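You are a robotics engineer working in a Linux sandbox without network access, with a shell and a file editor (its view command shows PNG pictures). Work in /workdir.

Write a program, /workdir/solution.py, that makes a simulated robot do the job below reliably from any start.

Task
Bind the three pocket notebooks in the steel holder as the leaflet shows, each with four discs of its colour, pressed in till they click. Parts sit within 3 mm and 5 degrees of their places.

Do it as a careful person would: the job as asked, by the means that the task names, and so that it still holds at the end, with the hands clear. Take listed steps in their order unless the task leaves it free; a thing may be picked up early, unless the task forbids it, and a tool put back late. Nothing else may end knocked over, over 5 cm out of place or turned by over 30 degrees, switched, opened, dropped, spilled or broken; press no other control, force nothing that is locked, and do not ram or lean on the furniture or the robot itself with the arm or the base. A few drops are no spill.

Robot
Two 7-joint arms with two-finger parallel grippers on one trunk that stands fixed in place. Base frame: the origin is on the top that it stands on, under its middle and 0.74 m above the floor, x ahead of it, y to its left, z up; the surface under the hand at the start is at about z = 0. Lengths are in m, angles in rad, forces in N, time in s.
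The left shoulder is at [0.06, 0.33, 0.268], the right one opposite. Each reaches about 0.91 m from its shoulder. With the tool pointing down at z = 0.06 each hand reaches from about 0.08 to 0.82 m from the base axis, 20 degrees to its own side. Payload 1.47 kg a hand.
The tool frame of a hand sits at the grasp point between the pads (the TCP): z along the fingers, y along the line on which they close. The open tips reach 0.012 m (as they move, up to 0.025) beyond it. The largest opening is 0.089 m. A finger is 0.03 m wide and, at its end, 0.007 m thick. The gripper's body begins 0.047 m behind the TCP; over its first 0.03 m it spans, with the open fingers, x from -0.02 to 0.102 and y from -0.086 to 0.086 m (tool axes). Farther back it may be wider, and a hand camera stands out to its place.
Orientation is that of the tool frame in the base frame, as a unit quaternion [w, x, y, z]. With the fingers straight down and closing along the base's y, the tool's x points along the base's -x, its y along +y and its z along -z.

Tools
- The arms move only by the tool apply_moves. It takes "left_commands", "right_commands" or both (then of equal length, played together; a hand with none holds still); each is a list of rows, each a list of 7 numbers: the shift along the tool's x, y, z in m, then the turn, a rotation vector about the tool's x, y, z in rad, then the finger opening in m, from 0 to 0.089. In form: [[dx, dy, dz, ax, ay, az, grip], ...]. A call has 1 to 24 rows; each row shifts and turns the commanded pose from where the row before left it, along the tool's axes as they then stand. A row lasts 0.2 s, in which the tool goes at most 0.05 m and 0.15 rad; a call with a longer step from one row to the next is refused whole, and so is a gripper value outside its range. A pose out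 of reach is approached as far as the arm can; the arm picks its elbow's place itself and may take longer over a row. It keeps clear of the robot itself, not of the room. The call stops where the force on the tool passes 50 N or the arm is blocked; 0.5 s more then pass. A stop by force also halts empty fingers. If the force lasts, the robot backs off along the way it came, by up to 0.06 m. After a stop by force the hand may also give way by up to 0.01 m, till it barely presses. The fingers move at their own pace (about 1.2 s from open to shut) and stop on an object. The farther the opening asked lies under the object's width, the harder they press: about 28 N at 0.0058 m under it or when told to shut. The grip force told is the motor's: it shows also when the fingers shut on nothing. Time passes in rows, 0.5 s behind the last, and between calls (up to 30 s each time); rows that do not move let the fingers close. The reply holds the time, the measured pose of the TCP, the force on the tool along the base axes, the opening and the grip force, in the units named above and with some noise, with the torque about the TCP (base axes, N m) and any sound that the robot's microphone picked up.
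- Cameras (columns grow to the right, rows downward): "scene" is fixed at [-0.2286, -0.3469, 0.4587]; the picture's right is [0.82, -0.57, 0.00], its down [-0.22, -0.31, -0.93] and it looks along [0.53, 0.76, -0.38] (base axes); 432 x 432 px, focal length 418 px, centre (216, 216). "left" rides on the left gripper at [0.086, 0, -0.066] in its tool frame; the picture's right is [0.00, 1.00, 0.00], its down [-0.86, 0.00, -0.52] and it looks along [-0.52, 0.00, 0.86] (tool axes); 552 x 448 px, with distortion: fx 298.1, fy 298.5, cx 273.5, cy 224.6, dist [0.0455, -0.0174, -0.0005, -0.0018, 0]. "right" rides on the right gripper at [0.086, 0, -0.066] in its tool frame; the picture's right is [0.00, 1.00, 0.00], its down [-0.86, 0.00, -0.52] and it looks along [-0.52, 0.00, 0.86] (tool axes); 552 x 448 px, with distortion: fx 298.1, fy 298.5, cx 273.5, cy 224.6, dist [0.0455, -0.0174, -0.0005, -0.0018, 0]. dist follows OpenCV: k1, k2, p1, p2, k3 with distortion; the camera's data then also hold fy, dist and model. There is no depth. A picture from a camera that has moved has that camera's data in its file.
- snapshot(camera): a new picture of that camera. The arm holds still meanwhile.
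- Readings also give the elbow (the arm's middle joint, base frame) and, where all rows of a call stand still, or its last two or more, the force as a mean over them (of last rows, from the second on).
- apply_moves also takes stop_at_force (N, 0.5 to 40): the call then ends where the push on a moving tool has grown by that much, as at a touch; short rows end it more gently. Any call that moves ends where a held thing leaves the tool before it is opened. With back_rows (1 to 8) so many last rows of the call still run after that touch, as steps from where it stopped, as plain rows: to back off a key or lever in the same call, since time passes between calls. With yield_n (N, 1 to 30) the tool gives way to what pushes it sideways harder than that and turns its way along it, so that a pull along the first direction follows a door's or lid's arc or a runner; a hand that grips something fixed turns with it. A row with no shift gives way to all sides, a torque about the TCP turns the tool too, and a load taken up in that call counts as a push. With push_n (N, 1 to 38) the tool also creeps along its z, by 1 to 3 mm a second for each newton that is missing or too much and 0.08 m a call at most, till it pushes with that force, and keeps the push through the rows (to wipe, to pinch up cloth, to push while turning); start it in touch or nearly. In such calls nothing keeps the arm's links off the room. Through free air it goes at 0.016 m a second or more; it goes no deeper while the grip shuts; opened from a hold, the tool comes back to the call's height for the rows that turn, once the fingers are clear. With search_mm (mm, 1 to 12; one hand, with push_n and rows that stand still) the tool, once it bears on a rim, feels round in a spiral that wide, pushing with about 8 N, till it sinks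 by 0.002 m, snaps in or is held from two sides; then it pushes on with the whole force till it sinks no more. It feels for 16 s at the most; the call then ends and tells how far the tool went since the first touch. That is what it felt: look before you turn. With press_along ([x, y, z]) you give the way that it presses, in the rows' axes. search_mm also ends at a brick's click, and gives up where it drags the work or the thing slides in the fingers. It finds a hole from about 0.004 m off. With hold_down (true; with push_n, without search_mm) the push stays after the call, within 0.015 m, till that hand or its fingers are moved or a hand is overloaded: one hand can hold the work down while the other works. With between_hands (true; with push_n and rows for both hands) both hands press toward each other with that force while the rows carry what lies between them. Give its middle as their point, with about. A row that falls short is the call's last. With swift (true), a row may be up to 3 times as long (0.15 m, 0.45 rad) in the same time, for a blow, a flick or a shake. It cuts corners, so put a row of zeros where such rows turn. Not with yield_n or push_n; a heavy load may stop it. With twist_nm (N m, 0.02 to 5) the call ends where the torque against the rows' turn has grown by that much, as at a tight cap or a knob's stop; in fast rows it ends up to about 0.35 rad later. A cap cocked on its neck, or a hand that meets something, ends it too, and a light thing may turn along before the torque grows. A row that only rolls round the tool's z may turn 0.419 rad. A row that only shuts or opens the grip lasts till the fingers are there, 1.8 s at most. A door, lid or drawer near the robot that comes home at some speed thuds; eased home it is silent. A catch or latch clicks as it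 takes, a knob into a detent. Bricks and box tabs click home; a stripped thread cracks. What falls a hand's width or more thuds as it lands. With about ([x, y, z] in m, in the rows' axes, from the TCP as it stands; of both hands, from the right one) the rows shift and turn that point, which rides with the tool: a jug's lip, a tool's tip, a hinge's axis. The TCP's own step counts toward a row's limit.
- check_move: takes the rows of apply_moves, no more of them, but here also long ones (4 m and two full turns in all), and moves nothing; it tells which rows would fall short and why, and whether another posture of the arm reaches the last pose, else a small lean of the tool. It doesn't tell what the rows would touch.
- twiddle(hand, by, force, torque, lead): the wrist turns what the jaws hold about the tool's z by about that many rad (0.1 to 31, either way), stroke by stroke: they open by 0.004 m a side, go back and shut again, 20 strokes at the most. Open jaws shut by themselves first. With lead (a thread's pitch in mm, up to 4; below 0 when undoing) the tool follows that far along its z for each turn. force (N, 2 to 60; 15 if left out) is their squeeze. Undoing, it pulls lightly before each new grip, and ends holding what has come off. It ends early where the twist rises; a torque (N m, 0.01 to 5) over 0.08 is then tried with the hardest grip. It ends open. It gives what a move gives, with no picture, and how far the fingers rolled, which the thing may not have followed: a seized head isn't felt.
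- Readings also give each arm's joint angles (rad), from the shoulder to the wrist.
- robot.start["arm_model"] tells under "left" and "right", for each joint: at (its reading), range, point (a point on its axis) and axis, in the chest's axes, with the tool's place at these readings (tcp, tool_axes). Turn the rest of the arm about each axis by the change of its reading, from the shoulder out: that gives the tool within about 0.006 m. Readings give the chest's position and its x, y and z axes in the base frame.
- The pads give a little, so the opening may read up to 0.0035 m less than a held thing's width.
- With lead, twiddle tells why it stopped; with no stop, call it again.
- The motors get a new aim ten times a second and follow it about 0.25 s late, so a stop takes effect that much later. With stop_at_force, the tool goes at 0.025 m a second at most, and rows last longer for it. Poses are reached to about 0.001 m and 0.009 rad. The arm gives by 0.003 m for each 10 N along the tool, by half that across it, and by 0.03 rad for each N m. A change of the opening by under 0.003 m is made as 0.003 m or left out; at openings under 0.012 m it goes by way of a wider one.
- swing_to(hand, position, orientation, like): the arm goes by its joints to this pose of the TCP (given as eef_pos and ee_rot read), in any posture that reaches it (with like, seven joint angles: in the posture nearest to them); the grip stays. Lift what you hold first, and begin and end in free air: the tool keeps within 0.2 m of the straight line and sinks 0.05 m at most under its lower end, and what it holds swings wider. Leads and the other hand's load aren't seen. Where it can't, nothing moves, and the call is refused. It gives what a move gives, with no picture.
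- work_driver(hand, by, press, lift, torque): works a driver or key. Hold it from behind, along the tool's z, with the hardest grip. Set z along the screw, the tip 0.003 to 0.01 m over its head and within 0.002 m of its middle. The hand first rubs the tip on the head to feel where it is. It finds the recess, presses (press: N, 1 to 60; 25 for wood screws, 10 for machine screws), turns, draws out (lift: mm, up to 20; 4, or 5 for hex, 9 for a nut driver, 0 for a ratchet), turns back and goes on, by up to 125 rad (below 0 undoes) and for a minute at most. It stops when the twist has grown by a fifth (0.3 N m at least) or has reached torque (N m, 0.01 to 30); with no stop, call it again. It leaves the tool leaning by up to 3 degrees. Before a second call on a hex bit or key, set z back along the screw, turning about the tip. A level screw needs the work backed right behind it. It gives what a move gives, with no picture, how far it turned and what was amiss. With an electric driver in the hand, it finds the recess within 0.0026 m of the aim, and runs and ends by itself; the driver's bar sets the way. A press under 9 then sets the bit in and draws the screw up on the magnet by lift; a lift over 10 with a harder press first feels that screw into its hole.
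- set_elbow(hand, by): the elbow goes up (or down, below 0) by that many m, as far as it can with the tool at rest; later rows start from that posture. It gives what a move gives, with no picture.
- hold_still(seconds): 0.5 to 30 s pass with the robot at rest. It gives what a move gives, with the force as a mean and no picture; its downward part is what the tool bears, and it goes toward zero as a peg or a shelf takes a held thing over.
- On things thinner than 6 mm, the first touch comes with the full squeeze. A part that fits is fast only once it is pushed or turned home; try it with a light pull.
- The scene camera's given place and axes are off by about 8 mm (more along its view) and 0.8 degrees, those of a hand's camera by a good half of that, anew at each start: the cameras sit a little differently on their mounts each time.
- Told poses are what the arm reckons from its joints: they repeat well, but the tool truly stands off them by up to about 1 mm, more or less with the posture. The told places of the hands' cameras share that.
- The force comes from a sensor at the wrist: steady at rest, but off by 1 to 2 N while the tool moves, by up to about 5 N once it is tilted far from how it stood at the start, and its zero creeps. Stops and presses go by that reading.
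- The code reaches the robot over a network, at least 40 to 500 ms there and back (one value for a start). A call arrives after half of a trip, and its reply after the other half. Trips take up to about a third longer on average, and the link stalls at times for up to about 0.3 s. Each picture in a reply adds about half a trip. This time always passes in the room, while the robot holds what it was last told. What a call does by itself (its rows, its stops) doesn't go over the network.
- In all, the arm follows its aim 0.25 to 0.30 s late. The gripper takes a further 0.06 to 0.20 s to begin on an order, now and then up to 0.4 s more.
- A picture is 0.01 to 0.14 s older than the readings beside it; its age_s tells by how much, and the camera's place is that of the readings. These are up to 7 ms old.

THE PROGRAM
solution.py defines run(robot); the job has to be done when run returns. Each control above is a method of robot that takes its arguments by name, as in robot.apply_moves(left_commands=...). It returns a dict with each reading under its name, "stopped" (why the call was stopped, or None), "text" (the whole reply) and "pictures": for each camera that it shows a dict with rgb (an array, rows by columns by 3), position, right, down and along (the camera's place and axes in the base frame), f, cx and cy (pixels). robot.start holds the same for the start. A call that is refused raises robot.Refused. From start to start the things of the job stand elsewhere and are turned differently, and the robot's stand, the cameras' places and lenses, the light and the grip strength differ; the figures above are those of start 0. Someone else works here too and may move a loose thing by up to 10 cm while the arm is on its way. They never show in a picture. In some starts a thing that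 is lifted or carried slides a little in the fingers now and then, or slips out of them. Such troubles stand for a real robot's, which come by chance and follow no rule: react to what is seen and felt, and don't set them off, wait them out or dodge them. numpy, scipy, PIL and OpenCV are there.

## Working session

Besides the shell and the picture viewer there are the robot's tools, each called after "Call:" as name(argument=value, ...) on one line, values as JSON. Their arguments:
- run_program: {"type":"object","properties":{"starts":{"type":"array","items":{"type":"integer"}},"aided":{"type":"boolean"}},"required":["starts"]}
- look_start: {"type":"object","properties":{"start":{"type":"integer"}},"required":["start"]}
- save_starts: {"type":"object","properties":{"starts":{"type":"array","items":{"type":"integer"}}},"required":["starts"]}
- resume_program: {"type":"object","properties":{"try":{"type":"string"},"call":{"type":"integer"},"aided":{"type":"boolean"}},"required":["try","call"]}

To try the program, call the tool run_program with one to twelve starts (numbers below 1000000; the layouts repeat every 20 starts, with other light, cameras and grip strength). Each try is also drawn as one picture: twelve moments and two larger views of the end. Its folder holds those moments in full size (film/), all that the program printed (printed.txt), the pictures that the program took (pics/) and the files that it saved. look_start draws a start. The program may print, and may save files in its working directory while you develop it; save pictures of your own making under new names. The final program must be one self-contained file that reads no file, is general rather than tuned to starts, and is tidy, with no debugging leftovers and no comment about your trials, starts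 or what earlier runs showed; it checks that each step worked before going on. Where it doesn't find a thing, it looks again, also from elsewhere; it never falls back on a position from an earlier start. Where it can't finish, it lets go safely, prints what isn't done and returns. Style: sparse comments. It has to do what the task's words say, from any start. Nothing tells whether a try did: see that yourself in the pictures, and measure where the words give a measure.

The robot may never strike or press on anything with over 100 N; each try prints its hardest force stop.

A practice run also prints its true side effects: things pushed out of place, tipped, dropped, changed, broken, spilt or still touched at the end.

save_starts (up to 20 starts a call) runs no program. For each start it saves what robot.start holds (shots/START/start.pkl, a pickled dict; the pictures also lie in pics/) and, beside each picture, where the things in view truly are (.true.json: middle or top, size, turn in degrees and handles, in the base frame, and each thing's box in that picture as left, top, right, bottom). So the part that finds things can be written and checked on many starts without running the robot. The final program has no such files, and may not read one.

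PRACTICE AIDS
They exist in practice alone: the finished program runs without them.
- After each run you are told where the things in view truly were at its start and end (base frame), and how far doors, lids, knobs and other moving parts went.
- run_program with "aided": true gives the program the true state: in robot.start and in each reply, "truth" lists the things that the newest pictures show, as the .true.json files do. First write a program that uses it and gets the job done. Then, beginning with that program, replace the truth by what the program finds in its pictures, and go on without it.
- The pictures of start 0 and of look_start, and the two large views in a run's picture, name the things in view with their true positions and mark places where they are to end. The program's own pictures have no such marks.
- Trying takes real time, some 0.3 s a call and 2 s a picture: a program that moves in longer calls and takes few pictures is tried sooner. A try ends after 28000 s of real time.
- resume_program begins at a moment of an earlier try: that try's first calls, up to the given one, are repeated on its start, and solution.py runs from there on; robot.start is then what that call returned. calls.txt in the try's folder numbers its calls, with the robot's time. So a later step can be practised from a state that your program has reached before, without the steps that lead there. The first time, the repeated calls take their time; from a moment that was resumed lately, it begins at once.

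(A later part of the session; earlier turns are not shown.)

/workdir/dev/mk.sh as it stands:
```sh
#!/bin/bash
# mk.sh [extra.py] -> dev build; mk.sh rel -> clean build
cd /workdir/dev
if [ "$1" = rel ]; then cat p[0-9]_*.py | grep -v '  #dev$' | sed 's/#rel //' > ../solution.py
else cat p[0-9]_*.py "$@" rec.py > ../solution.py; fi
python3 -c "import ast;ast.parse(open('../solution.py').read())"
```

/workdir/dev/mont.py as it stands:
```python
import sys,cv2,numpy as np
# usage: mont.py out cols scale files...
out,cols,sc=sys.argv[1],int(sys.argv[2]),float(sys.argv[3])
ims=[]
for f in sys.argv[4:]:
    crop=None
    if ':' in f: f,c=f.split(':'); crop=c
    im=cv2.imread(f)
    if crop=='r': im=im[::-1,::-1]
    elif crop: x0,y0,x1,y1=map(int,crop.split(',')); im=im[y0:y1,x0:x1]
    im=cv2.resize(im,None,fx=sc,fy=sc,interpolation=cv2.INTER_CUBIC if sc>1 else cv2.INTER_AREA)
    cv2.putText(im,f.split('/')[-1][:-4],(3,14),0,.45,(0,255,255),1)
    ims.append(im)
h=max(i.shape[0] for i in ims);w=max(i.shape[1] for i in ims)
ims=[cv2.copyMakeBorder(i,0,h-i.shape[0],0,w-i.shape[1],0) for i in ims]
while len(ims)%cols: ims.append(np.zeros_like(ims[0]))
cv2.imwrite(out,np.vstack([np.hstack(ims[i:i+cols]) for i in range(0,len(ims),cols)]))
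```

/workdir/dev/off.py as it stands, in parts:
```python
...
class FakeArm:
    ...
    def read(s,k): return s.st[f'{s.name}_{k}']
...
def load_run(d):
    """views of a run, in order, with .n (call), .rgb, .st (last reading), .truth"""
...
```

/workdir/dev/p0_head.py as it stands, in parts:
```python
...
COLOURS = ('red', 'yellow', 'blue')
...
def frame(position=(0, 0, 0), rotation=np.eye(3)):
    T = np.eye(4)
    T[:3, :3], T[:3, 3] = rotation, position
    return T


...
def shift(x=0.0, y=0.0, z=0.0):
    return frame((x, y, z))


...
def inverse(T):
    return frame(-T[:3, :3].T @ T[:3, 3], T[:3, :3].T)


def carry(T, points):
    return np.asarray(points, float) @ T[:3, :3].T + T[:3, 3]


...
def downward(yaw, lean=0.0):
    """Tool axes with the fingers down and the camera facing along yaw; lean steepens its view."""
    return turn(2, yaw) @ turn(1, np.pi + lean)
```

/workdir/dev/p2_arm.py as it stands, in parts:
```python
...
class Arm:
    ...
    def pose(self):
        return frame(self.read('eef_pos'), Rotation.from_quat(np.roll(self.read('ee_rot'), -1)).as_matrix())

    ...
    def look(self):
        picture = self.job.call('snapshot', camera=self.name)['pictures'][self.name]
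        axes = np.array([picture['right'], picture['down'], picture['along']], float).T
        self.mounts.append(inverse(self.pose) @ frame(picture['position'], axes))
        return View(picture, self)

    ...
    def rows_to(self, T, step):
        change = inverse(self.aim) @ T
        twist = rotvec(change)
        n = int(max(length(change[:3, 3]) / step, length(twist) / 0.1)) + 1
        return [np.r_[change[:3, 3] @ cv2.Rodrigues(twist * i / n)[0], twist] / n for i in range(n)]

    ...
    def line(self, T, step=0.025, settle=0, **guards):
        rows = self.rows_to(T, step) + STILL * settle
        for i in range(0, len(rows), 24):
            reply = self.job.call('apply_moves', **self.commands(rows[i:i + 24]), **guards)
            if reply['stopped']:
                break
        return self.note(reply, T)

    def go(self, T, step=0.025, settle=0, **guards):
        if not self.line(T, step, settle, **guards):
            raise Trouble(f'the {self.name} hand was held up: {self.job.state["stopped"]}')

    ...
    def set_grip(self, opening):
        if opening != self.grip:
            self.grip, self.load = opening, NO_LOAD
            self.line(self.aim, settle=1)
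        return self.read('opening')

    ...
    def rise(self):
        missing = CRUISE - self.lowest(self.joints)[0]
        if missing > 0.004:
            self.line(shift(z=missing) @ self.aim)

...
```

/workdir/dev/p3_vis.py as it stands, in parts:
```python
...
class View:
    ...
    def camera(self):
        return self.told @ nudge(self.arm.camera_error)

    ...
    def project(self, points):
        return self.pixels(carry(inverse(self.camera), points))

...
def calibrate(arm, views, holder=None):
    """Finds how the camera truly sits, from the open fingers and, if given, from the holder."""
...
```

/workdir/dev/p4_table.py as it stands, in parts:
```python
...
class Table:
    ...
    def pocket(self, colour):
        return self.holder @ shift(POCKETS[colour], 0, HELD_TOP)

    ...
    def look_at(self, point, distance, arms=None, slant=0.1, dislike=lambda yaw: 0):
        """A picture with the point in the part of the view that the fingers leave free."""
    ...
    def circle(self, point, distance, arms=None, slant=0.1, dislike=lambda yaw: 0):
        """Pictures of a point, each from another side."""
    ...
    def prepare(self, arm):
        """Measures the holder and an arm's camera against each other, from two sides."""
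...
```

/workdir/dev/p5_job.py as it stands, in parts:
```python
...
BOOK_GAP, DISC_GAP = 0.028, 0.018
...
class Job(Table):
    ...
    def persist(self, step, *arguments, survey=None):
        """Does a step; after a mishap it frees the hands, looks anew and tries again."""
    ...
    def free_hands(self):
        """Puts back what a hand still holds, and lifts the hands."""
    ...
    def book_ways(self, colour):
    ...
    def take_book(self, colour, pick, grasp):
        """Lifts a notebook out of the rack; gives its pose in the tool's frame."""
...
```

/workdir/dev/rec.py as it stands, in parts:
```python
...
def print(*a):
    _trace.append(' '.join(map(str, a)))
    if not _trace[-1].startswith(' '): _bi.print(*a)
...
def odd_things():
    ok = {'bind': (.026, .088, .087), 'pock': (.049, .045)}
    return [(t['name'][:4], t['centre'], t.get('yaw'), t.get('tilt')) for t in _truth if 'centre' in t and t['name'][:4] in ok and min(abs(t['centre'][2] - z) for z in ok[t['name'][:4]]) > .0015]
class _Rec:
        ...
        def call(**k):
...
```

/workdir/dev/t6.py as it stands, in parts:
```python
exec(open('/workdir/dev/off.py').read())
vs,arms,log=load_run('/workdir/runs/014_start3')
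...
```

Call:
run_program(starts=[10,11,13], aided=true)

```text
start 10: the program ran to its end; ended at 299 s after 221 calls; force stops 0; side effects: none; picture: runs/015_start10/film.png
truly, at the start (base frame, m): pocket notebook middle [0.365, 0.471, 0.049], turned -65.0 degrees; pocket notebook middle [0.424, 0.498, 0.049], turned -65.0 degrees; pocket notebook middle [0.306, 0.443, 0.049], turned -65.0 degrees; binding disc middle [0.25, 0.069, 0.026], turned -64.0 degrees; binding disc middle [0.3, -0.034, 0.026], turned -64.0 degrees; binding disc middle [0.339, 0.027, 0.026], turned -64.0 degrees; binding disc middle [0.379, 0.089, 0.026], turned -64.0 degrees; binding disc middle [0.283, 0.0, 0.026], turned -64.0 degrees; binding disc middle [0.306, 0.096, 0.026], turned -64.0 degrees; binding disc middle [0.356, -0.007, 0.026], turned -64.0 degrees; binding disc middle [0.362, 0.123, 0.026], turned -64.0 degrees; binding disc middle [0.267, 0.035, 0.026], turned -64.0 degrees; binding disc middle [0.323, 0.062, 0.026], turned -64.0 degrees; binding disc middle [0.395, 0.054, 0.026], turned -64.0 degrees; binding disc middle [0.412, 0.02, 0.026], turned -64.0 degrees; thumb nut middle [0.407, -0.11, 0.017], turned 90.0 degrees
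truly, at the end (base frame, m): pocket notebook middle [0.272, 0.275, 0.045], turned -90.0 degrees; pocket notebook middle [0.337, 0.276, 0.045], turned -90.0 degrees; pocket notebook middle [0.402, 0.275, 0.045], turned -90.0 degrees; binding disc middle [0.252, 0.066, 0.026], turned -64.0 degrees; binding disc middle [0.301, -0.038, 0.026], turned -64.0 degrees; binding disc middle [0.348, 0.007, 0.022], turned 14.0 degrees; binding disc middle [0.375, 0.099, 0.022], turned 26.0 degrees; binding disc middle [0.34, 0.145, 0.003], turned -36.0 degrees; binding disc middle [0.311, 0.271, 0.011], turned 38.0 degrees; binding disc middle [0.355, -0.01, 0.026], turned -64.0 degrees; binding disc middle [0.061, 0.174, 0.003], turned -118.0 degrees; binding disc middle [0.377, 0.304, 0.011], turned 66.0 degrees; binding disc middle [0.412, 0.145, 0.003], turned -43.0 degrees; binding disc middle [0.396, 0.052, 0.026], turned -62.0 degrees; binding disc middle [0.423, -0.026, 0.003], turned -26.0 degrees; short punch pin middle [0.402, -0.357, 0.03], turned -90.0 degrees
trouble the left hand lost its part
[ -1. -41.  22.] tilt 90
[64. 30. 22.] tilt 90
[53. 87.  3.] tilt 90
[ 82. 213.  11.] tilt 90
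[-186.  235.    3.] tilt 90
[155. 214.  11.] tilt 90
[117.  56.   3.] tilt 90
[  52. -103.    3.] tilt 90

start 11: the program ran to its end; ended at 316 s after 221 calls; force stops 0; side effects: disc yellow1 on the floor; picture: runs/015_start11/film.png
truly, at the start (base frame, m): pocket notebook middle [0.32, 0.543, 0.049], turned -120.0 degrees; pocket notebook middle [0.376, 0.511, 0.049], turned -120.0 degrees; pocket notebook middle [0.264, 0.576, 0.049], turned -120.0 degrees; binding disc middle [0.222, 0.112, 0.026], turned -55.0 degrees; binding disc middle [0.288, 0.019, 0.026], turned -55.0 degrees; binding disc middle [0.316, 0.086, 0.026], turned -55.0 degrees; binding disc middle [0.345, 0.152, 0.026], turned -55.0 degrees; binding disc middle [0.266, 0.05, 0.026], turned -55.0 degrees; binding disc middle [0.273, 0.148, 0.026], turned -55.0 degrees; binding disc middle [0.338, 0.055, 0.026], turned -55.0 degrees; binding disc middle [0.324, 0.184, 0.026], turned -55.0 degrees; binding disc middle [0.244, 0.081, 0.026], turned -55.0 degrees; binding disc middle [0.295, 0.117, 0.026], turned -55.0 degrees; binding disc middle [0.367, 0.121, 0.026], turned -55.0 degrees; binding disc middle [0.389, 0.09, 0.026], turned -55.0 degrees; notebook rack middle [0.32, 0.543, 0.013], turned -120.0 degrees
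truly, at the end (base frame, m): pocket notebook middle [0.272, 0.326, 0.045], turned -90.0 degrees; pocket notebook middle [0.337, 0.326, 0.045], turned -90.0 degrees; pocket notebook middle [0.402, 0.326, 0.045], turned -90.0 degrees; binding disc middle [0.225, 0.226, 0.003], turned -40.0 degrees; binding disc middle [0.271, 0.238, 0.007], turned -90.0 degrees; binding disc middle [0.299, 0.365, 0.011], turned 36.0 degrees; binding disc middle [0.345, 0.152, 0.026], turned -55.0 degrees; binding disc middle [0.225, 0.143, 0.012], turned -63.0 degrees; binding disc middle [0.322, 0.224, 0.003], turned -18.0 degrees; binding disc middle [0.299, 0.24, 0.008], turned -90.0 degrees; binding disc middle [0.369, 0.378, 0.011], turned -10.0 degrees; binding disc middle [0.288, 0.071, 0.018], turned 52.0 degrees; binding disc middle [0.364, 0.121, 0.026], turned -56.0 degrees; binding disc middle [0.389, 0.09, 0.026], turned -54.0 degrees; short punch pin middle [0.402, -0.307, 0.03], turned -90.0 degrees; long punch pin middle [0.402, -0.271, 0.032], turned -90.0 degrees
[  6. 149.   3.] tilt 90
[ 51. 133.   7.] tilt 68
[146. 221.  11.] tilt 90
[-41.  81.  12.] tilt 73
[-542.  325. -737.] tilt 90
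[85. 92.  3.] tilt 90
[ 75. 118.   8.] tilt 76
[211. 192.  11.] tilt 90
[-30. -14.  18.] tilt 82

start 13: the program ran to its end; ended at 318 s after 238 calls; force stops 0; side effects: none; picture: runs/015_start13/film.png
truly, at the start (base frame, m): pocket notebook middle [0.32, 0.541, 0.049], turned -72.0 degrees; pocket notebook middle [0.382, 0.561, 0.049], turned -72.0 degrees; pocket notebook middle [0.258, 0.522, 0.049], turned -72.0 degrees; binding disc middle [0.282, 0.197, 0.026], turned -90.0 degrees; binding disc middle [0.283, 0.083, 0.026], turned -90.0 degrees; binding disc middle [0.344, 0.121, 0.026], turned -90.0 degrees; binding disc middle [0.406, 0.159, 0.026], turned -90.0 degrees; binding disc middle [0.282, 0.121, 0.026], turned -90.0 degrees; binding disc middle [0.344, 0.197, 0.026], turned -90.0 degrees; binding disc middle [0.345, 0.083, 0.026], turned -90.0 degrees; binding disc middle [0.406, 0.197, 0.026], turned -90.0 degrees; binding disc middle [0.282, 0.159, 0.026], turned -90.0 degrees; binding disc middle [0.344, 0.159, 0.026], turned -90.0 degrees; binding disc middle [0.406, 0.121, 0.026], turned -90.0 degrees; binding disc middle [0.407, 0.083, 0.026], turned -90.0 degrees; notebook rack middle [0.32, 0.541, 0.013], turned -72.0 degrees
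truly, at the end (base frame, m): pocket notebook middle [0.272, 0.325, 0.045], turned -90.0 degrees; pocket notebook middle [0.337, 0.325, 0.045], turned -90.0 degrees; pocket notebook middle [0.402, 0.325, 0.045], turned -90.0 degrees; binding disc middle [0.287, 0.235, 0.007], turned 90.0 degrees; binding disc middle [0.281, 0.079, 0.026], turned -91.0 degrees; binding disc middle [0.349, 0.1, 0.022], turned -17.0 degrees; binding disc middle [0.312, 0.279, 0.022], turned -90.0 degrees; binding disc middle [0.282, 0.115, 0.026], turned -90.0 degrees; binding disc middle [0.364, 0.226, 0.003], turned 26.0 degrees; binding disc middle [0.335, 0.233, 0.003], turned -85.0 degrees; binding disc middle [0.369, 0.304, 0.022], turned -93.0 degrees; binding disc middle [0.281, 0.16, 0.022], turned 158.0 degrees; binding disc middle [0.29, 0.133, 0.022], turned -13.0 degrees; binding disc middle [0.405, 0.148, 0.022], turned -71.0 degrees; binding disc middle [0.401, 0.088, 0.022], turned -8.0 degrees; short punch pin middle [0.402, -0.307, 0.03], turned -90.0 degrees
[-55.  96.   7.] tilt 105
[  5. -39.  22.] tilt 90
[-29. 140.  22.] tilt 76
[22. 87.  3.] tilt 90
[-7. 94.  3.] tilt 90
[ 28. 164.  22.] tilt 4
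[-62.  22.  22.] tilt 90
[-53.  -6.  22.] tilt 90
[62.  8. 22.] tilt 90
[ 57. -52.  22.] tilt 90
```

```bash
cd /workdir/dev; grep -n "lost\|DISC\|slid" ../runs/015_start10/trace.txt | cut -c1-60 | head -14 | tr '\n' ';'; grep -B3 "lost" ../runs/015_start10/trace.txt | cut -c1-200; cat > x_dropb.py <<'EOF'


def run(robot):
    job = Job(robot)
    for s in (job.survey_holder, job.survey_discs, job.survey_books): job.persist(s)
    rnd = np.random.default_rng(int(job.holder[1, 3] * 1e5) % 1000)
    for colour in COLOURS:
        try:
            pick, place, grasp = job.book_ways(colour)
            arm = pick.arm; job.prepare(arm)
            held = job.take_book(colour, pick, grasp)
            del job.racked[colour]
            f = rnd.uniform(0.0, 1.7)
            if f < 1:
                rows = arm.rows_to(shift(z=0.086) @ arm.aim, 0.012)
            else:
                arm.rise()
                d = (job.pocket(colour) - arm.aim)[:2, 3]
                rows = arm.rows_to(shift(*d) @ arm.aim, 0.025)
            k = int((f % 1) * len(rows))
            cmd = [[*map(float, r), 0.0 if i < k else 0.016] for i, r in enumerate(rows[:k + 3])]
            job.call('apply_moves', **{arm.name + '_commands': cmd})
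            arm.aim = arm.pose; arm.set_grip(BOOK_GAP)
            at = arm.pose[:3, 3] * [1, 1, 0]
            for v in itertools.islice(job.circle(at, 0.33, [arm], 0.25), 2): pass
            print('DROP', colour, round(f, 2), '#%d' % robot.n)
        except Trouble as t:
            print('trouble', t); job.free_hands()
    print(odd_things())
EOF
./mk.sh x_dropb.py
```

```text
115:trouble the left hand lost its part;  #87 apply l t117 2  [0.378, 0.0881, 0.0514] F [-0.2, 0.1, -0.3] op 0.0053 20.5  
  #88 apply l t118 4  [0.3777, 0.0885, 0.0641] F [0.1, 0.1, -0.5] op 0.0047 20.3  
  #89 apply l t120 4  [0.3769, 0.0886, 0.1566] F [-0.1, 0.1, -0.5] op 0.0 16.0  {'stopped': 'stopped in row 4 (left hand): the held thing left the tool'}
trouble the left hand lost its part
```

Call:
run_program(starts=[14,15,16,18], aided=true)

```text
start 14: the program ran to its end; ended at 105 s after 69 calls; force stops 0; side effects: none; picture: runs/016_start14/film.png
truly, at the start (base frame, m): pocket notebook middle [0.302, 0.514, 0.049], turned -102.0 degrees; pocket notebook middle [0.366, 0.5, 0.049], turned -102.0 degrees; binding disc middle [0.255, 0.162, 0.026], turned -88.0 degrees; binding disc middle [0.259, 0.048, 0.026], turned -88.0 degrees; binding disc middle [0.32, 0.089, 0.026], turned -88.0 degrees; binding disc middle [0.38, 0.129, 0.026], turned -88.0 degrees; binding disc middle [0.258, 0.086, 0.026], turned -88.0 degrees; binding disc middle [0.316, 0.165, 0.026], turned -88.0 degrees; binding disc middle [0.321, 0.051, 0.026], turned -88.0 degrees; binding disc middle [0.378, 0.167, 0.026], turned -88.0 degrees; binding disc middle [0.256, 0.124, 0.026], turned -88.0 degrees; binding disc middle [0.318, 0.127, 0.026], turned -88.0 degrees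; binding disc middle [0.382, 0.091, 0.026], turned -88.0 degrees; binding disc middle [0.383, 0.053, 0.026], turned -88.0 degrees; leaflet middle [0.537, 0.208, 0.133], turned -94.0 degrees; thumb nut middle [0.357, -0.06, 0.017], turned 90.0 degrees
truly, at the end (base frame, m): pocket notebook middle [0.308, 0.512, 0.049], turned -102.0 degrees; pocket notebook middle [0.366, 0.501, 0.049], turned -102.0 degrees; pocket notebook middle [0.278, 0.489, 0.047], turned -102.0 degrees; binding disc middle [0.255, 0.162, 0.026], turned -88.0 degrees; binding disc middle [0.259, 0.048, 0.026], turned -88.0 degrees; binding disc middle [0.32, 0.089, 0.026], turned -88.0 degrees; binding disc middle [0.38, 0.129, 0.026], turned -88.0 degrees; binding disc middle [0.258, 0.086, 0.026], turned -88.0 degrees; binding disc middle [0.316, 0.165, 0.026], turned -88.0 degrees; binding disc middle [0.321, 0.051, 0.026], turned -88.0 degrees; binding disc middle [0.378, 0.167, 0.026], turned -88.0 degrees; binding disc middle [0.256, 0.124, 0.026], turned -88.0 degrees; binding disc middle [0.318, 0.127, 0.026], turned -88.0 degrees; binding disc middle [0.382, 0.091, 0.026], turned -88.0 degrees; binding disc middle [0.383, 0.053, 0.026], turned -88.0 degrees; notebook rack middle [0.302, 0.514, 0.013], turned -102.0 degrees
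DROP red 0.7 #38
DROP yellow 0.42 #53
DROP blue 1.2 #69
[('pock', [0.278, 0.489, 0.047], -102.0, 31)]

start 15: the program ran to its end; ended at 92 s after 64 calls; force stops 0; side effects: none; picture: runs/016_start15/film.png
truly, at the start (base frame, m): pocket notebook middle [0.29, 0.246, 0.049], turned -87.0 degrees; pocket notebook middle [0.354, 0.249, 0.049], turned -87.0 degrees; pocket notebook middle [0.225, 0.243, 0.049], turned -87.0 degrees; binding disc middle [0.262, -0.079, 0.026], turned -117.0 degrees; binding disc middle [0.211, -0.18, 0.026], turned -117.0 degrees; binding disc middle [0.283, -0.174, 0.026], turned -117.0 degrees; binding disc middle [0.356, -0.168, 0.026], turned -117.0 degrees; binding disc middle [0.228, -0.146, 0.026], turned -117.0 degrees; binding disc middle [0.317, -0.106, 0.026], turned -117.0 degrees; binding disc middle [0.266, -0.208, 0.026], turned -117.0 degrees; binding disc middle [0.373, -0.134, 0.026], turned -117.0 degrees; binding disc middle [0.245, -0.112, 0.026], turned -117.0 degrees; binding disc middle [0.3, -0.14, 0.026], turned -117.0 degrees; binding disc middle [0.339, -0.202, 0.026], turned -117.0 degrees; binding disc middle [0.321, -0.236, 0.026], turned -117.0 degrees; leaflet middle [0.581, 0.146, 0.133], turned -100.0 degrees
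truly, at the end (base frame, m): pocket notebook middle [0.289, 0.246, 0.049], turned -87.0 degrees; pocket notebook middle [0.354, 0.25, 0.049], turned -88.0 degrees; pocket notebook middle [0.224, 0.238, 0.056], turned -87.0 degrees; binding disc middle [0.262, -0.079, 0.026], turned -117.0 degrees; binding disc middle [0.211, -0.18, 0.026], turned -117.0 degrees; binding disc middle [0.283, -0.174, 0.026], turned -117.0 degrees; binding disc middle [0.228, -0.146, 0.026], turned -117.0 degrees; binding disc middle [0.317, -0.106, 0.026], turned -117.0 degrees; binding disc middle [0.266, -0.208, 0.026], turned -117.0 degrees; binding disc middle [0.373, -0.134, 0.026], turned -117.0 degrees; binding disc middle [0.245, -0.112, 0.026], turned -117.0 degrees; binding disc middle [0.3, -0.14, 0.026], turned -117.0 degrees; binding disc middle [0.339, -0.202, 0.026], turned -117.0 degrees; binding disc middle [0.321, -0.236, 0.026], turned -117.0 degrees; notebook rack middle [0.289, 0.246, 0.013], turned -87.0 degrees; leaflet middle [0.581, 0.146, 0.133], turned -100.0 degrees
DROP red 0.31 #31
DROP yellow 0.35 #46
DROP blue 0.46 #64
[('pock', [0.224, 0.238, 0.056], -87.0, 8)]

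start 16: the program ran to its end; ended at 106 s after 67 calls; force stops 0; side effects: none; picture: runs/016_start16/film.png
truly, at the start (base frame, m): pocket notebook middle [0.323, 0.52, 0.049], turned -72.0 degrees; pocket notebook middle [0.199, 0.48, 0.049], turned -72.0 degrees; binding disc middle [0.253, 0.085, 0.026], turned -76.0 degrees; binding disc middle [0.28, -0.026, 0.026], turned -76.0 degrees; binding disc middle [0.331, 0.026, 0.026], turned -76.0 degrees; binding disc middle [0.382, 0.077, 0.026], turned -76.0 degrees; binding disc middle [0.271, 0.011, 0.026], turned -76.0 degrees; binding disc middle [0.313, 0.1, 0.026], turned -76.0 degrees; binding disc middle [0.34, -0.011, 0.026], turned -76.0 degrees; binding disc middle [0.373, 0.114, 0.026], turned -76.0 degrees; binding disc middle [0.262, 0.048, 0.026], turned -76.0 degrees; binding disc middle [0.322, 0.063, 0.026], turned -76.0 degrees; binding disc middle [0.391, 0.04, 0.026], turned -76.0 degrees; binding disc middle [0.4, 0.003, 0.026], turned -76.0 degrees; disc rack middle [0.325, 0.044, 0.01], turned -76.0 degrees; leaflet middle [0.584, 0.31, 0.133], turned -103.0 degrees
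truly, at the end (base frame, m): pocket notebook middle [0.261, 0.5, 0.049], turned -72.0 degrees; pocket notebook middle [0.396, 0.396, 0.01], turned -24.0 degrees; pocket notebook middle [0.245, 0.434, 0.049], turned -74.0 degrees; binding disc middle [0.253, 0.085, 0.026], turned -76.0 degrees; binding disc middle [0.28, -0.026, 0.026], turned -76.0 degrees; binding disc middle [0.331, 0.026, 0.026], turned -76.0 degrees; binding disc middle [0.382, 0.077, 0.026], turned -76.0 degrees; binding disc middle [0.271, 0.011, 0.026], turned -76.0 degrees; binding disc middle [0.313, 0.1, 0.026], turned -76.0 degrees; binding disc middle [0.34, -0.011, 0.026], turned -76.0 degrees; binding disc middle [0.373, 0.114, 0.026], turned -76.0 degrees; binding disc middle [0.262, 0.048, 0.026], turned -76.0 degrees; binding disc middle [0.322, 0.063, 0.026], turned -76.0 degrees; binding disc middle [0.391, 0.04, 0.026], turned -76.0 degrees; binding disc middle [0.4, 0.003, 0.026], turned -76.0 degrees; notebook rack middle [0.261, 0.5, 0.013], turned -72.0 degrees
DROP red 0.55 #35
DROP yellow 1.69 #51
DROP blue 1.18 #67
[('pock', [0.396, 0.396, 0.01], -24.0, 94)]

start 18: the program ran to its end; ended at 125 s after 70 calls; force stops 0; side effects: none; picture: runs/016_start18/film.png
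truly, at the start (base frame, m): pocket notebook middle [0.237, 0.292, 0.049], turned -115.0 degrees; pocket notebook middle [0.296, 0.265, 0.049], turned -115.0 degrees; pocket notebook middle [0.178, 0.32, 0.049], turned -115.0 degrees; binding disc middle [0.106, -0.073, 0.026], turned -82.0 degrees; binding disc middle [0.121, -0.186, 0.026], turned -82.0 degrees; binding disc middle [0.178, -0.14, 0.026], turned -82.0 degrees; binding disc middle [0.234, -0.094, 0.026], turned -82.0 degrees; binding disc middle [0.116, -0.148, 0.026], turned -82.0 degrees; binding disc middle [0.168, -0.065, 0.026], turned -82.0 degrees; binding disc middle [0.183, -0.178, 0.026], turned -82.0 degrees; binding disc middle [0.229, -0.057, 0.026], turned -82.0 degrees; binding disc middle [0.111, -0.111, 0.026], turned -82.0 degrees; binding disc middle [0.173, -0.103, 0.026], turned -82.0 degrees; binding disc middle [0.239, -0.132, 0.026], turned -82.0 degrees; binding disc middle [0.244, -0.17, 0.026], turned -82.0 degrees; leaflet middle [0.555, -0.022, 0.133], turned -75.0 degrees
truly, at the end (base frame, m): pocket notebook middle [0.237, 0.291, 0.049], turned -115.0 degrees; pocket notebook middle [0.296, 0.265, 0.049], turned -115.0 degrees; pocket notebook middle [0.205, 0.294, 0.049], turned -117.0 degrees; binding disc middle [0.106, -0.073, 0.026], turned -82.0 degrees; binding disc middle [0.121, -0.186, 0.026], turned -82.0 degrees; binding disc middle [0.178, -0.14, 0.026], turned -82.0 degrees; binding disc middle [0.234, -0.094, 0.026], turned -82.0 degrees; binding disc middle [0.116, -0.148, 0.026], turned -82.0 degrees; binding disc middle [0.168, -0.065, 0.026], turned -82.0 degrees; binding disc middle [0.183, -0.178, 0.026], turned -82.0 degrees; binding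 disc middle [0.229, -0.057, 0.026], turned -82.0 degrees; binding disc middle [0.111, -0.111, 0.026], turned -82.0 degrees; binding disc middle [0.173, -0.103, 0.026], turned -82.0 degrees; binding disc middle [0.239, -0.132, 0.026], turned -82.0 degrees; binding disc middle [0.244, -0.17, 0.026], turned -82.0 degrees; notebook rack middle [0.237, 0.292, 0.013], turned -115.0 degrees
DROP red 0.15 #31
DROP yellow 0.7 #52
DROP blue 1.12 #70
[]
```

```bash
cd /workdir; f=""; for s in 14 15 16; do f="$f $(ls runs/016_start$s/pics/*.png | tail -2)"; done; python3 dev/mont.py tmp/m.png 3 0.9 $f
```

```text
(no output)
```

View /workdir/tmp/m.png

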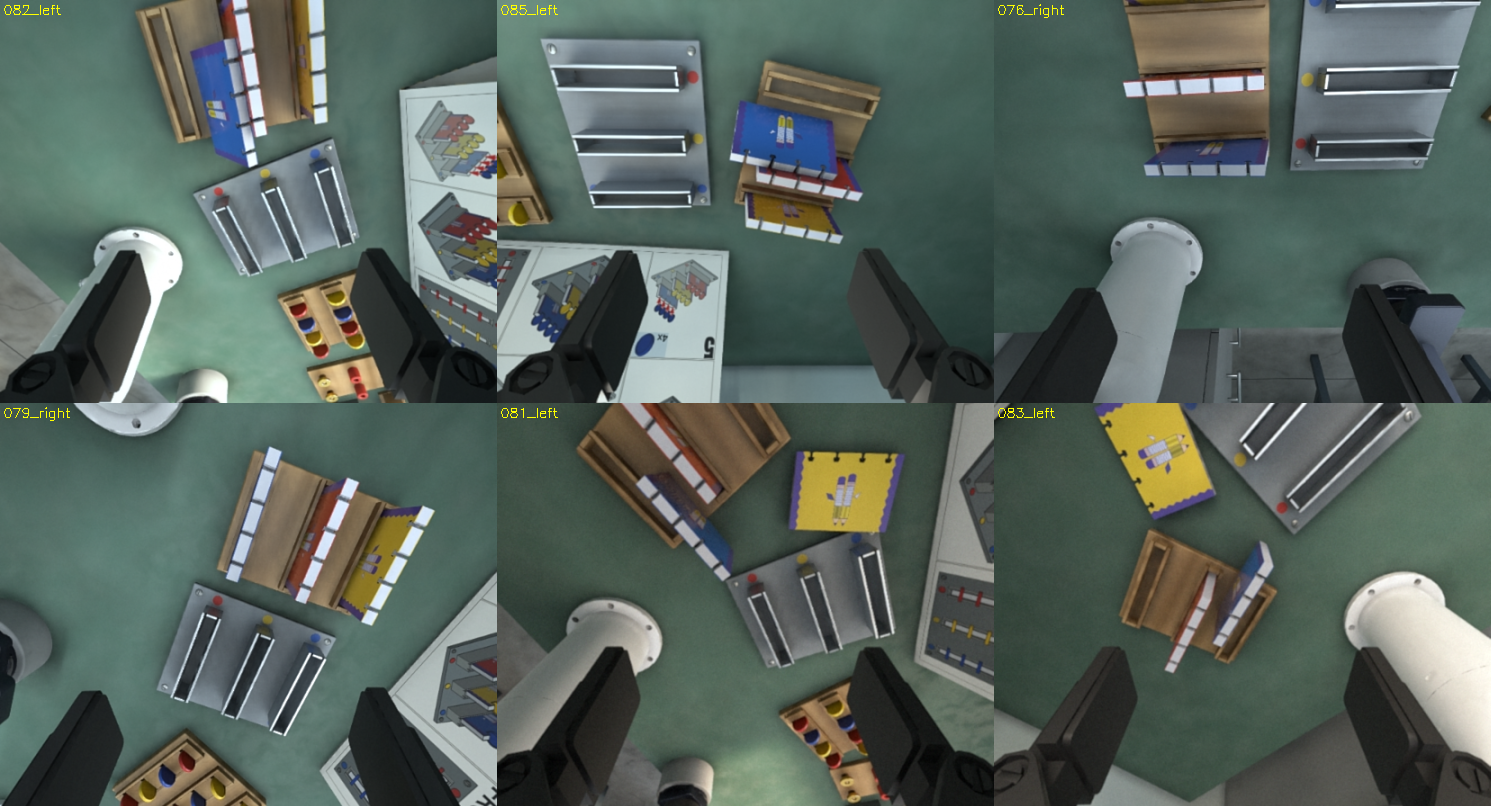

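```bash
cd /workdir/dev
cat > x_side.py <<'EOF'


def run(robot):
    job = Job(robot)
    L, R = job.arms
    for arm in job.arms: calibrate(arm, [arm.look()]); print(arm.camera_error)
    R.set_grip(0.036)
    R.go(frame((0.25, -0.05, 0.25), downward(np.pi)))
    for yaw in (-np.pi / 2, np.pi / 2):
        try:
            v = job.look_at(carry(R.aim, [0.02, 0, -0.055]), 0.24, [L], slant=1.5, dislike=lambda y: 20 * (1 - np.cos(y - yaw)))
            print(carry(inverse(R.pose), v.camera[:3, 3]))
        except Trouble as t: print(t)
        break
    R.go(frame((0.25, -0.05, 0.25), downward(np.pi / 2)))
    L.look()
EOF
./mk.sh x_side.py
```

```text
(no output)
```

Call:
run_program(starts=[0], aided=true)

```text
start 0: the program ran to its end; ended at 18 s after 10 calls; force stops 0; side effects: none; picture: runs/017_start0/film.png
truly, at the start (base frame, m): pocket notebook middle [0.279, 0.591, 0.049], turned -68.0 degrees; binding disc middle [0.174, 0.129, 0.026], turned -64.0 degrees; binding disc middle [0.224, 0.026, 0.026], turned -64.0 degrees; binding disc middle [0.263, 0.087, 0.026], turned -64.0 degrees; binding disc middle [0.303, 0.148, 0.026], turned -64.0 degrees; binding disc middle [0.207, 0.06, 0.026], turned -64.0 degrees; binding disc middle [0.23, 0.156, 0.026], turned -64.0 degrees; binding disc middle [0.28, 0.053, 0.026], turned -64.0 degrees; binding disc middle [0.286, 0.182, 0.026], turned -64.0 degrees; binding disc middle [0.191, 0.094, 0.026], turned -64.0 degrees; binding disc middle [0.247, 0.121, 0.026], turned -64.0 degrees; binding disc middle [0.319, 0.114, 0.026], turned -64.0 degrees; binding disc middle [0.335, 0.08, 0.026], turned -64.0 degrees; leaflet middle [0.518, 0.412, 0.133], turned -89.0 degrees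; thumb nut middle [0.307, -0.06, 0.017], turned 90.0 degrees; notebook rack middle [0.219, 0.567, 0.013], turned -68.0 degrees
truly, at the end (base frame, m): pocket notebook middle [0.219, 0.567, 0.049], turned -68.0 degrees; pocket notebook middle [0.279, 0.591, 0.049], turned -68.0 degrees; pocket notebook middle [0.159, 0.543, 0.049], turned -68.0 degrees; binding disc middle [0.174, 0.129, 0.026], turned -64.0 degrees; binding disc middle [0.224, 0.026, 0.026], turned -64.0 degrees; binding disc middle [0.263, 0.087, 0.026], turned -64.0 degrees; binding disc middle [0.303, 0.148, 0.026], turned -64.0 degrees; binding disc middle [0.207, 0.06, 0.026], turned -64.0 degrees; binding disc middle [0.23, 0.156, 0.026], turned -64.0 degrees; binding disc middle [0.28, 0.053, 0.026], turned -64.0 degrees; binding disc middle [0.286, 0.182, 0.026], turned -64.0 degrees; binding disc middle [0.191, 0.094, 0.026], turned -64.0 degrees; binding disc middle [0.247, 0.121, 0.026], turned -64.0 degrees; binding disc middle [0.319, 0.114, 0.026], turned -64.0 degrees; binding disc middle [0.335, 0.08, 0.026], turned -64.0 degrees; urethane buffer middle [0.247, -0.06, 0.02], turned -90.0 degrees
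[-0.0041 -0.0046  0.0062  0.0001  0.0021 -0.0058]
[-0.0004 -0.0017  0.0094  0.0006 -0.0003  0.0021]
[ 0.0168 -0.2326 -0.068 ]
```

```bash
cd /workdir/dev; cat > t7.py <<'EOF'
exec(open('/workdir/dev/off.py').read())
vs,arms,log=load_run('/workdir/runs/017_start0')
arms['left'].camera_error=np.array([-0.0041,-0.0046,0.0062,0.0001,0.0021,-0.0058])
ims=[]
for v,ax in zip(vs[-2:],(X,Y)):
    arms['right'].st=v.st; T=arms['right'].pose
    us=np.arange(-.09,.13,1/3000); zs=np.arange(-.17,.035,1/3000)
    P=us[None,:,None]*ax+zs[:,None,None]*Z
    px=v.project(carry(T,P)).astype(np.float32)
    im=cv2.remap(v.rgb[:,:,::-1].copy(),px[...,0],px[...,1],cv2.INTER_CUBIC); im=(255*(im/255)**.55).astype(np.uint8)
    for u in range(-80,130,20):
        c=int((u+90)*3); cv2.line(im,(c,0),(c,999),(0,255,255),1); cv2.putText(im,str(u),(c+2,12),0,.4,(0,0,255))
    for z in range(-160,35,20):
        r=int((z+170)*3); cv2.line(im,(0,r),(999,r),(0,255,255),1); cv2.putText(im,str(z),(0,r-2),0,.4,(0,0,255))
    ims.append(im)
cv2.imwrite('/workdir/tmp/m.png',np.hstack(ims))
EOF
python3 t7.py
```

```text
(no output)
```

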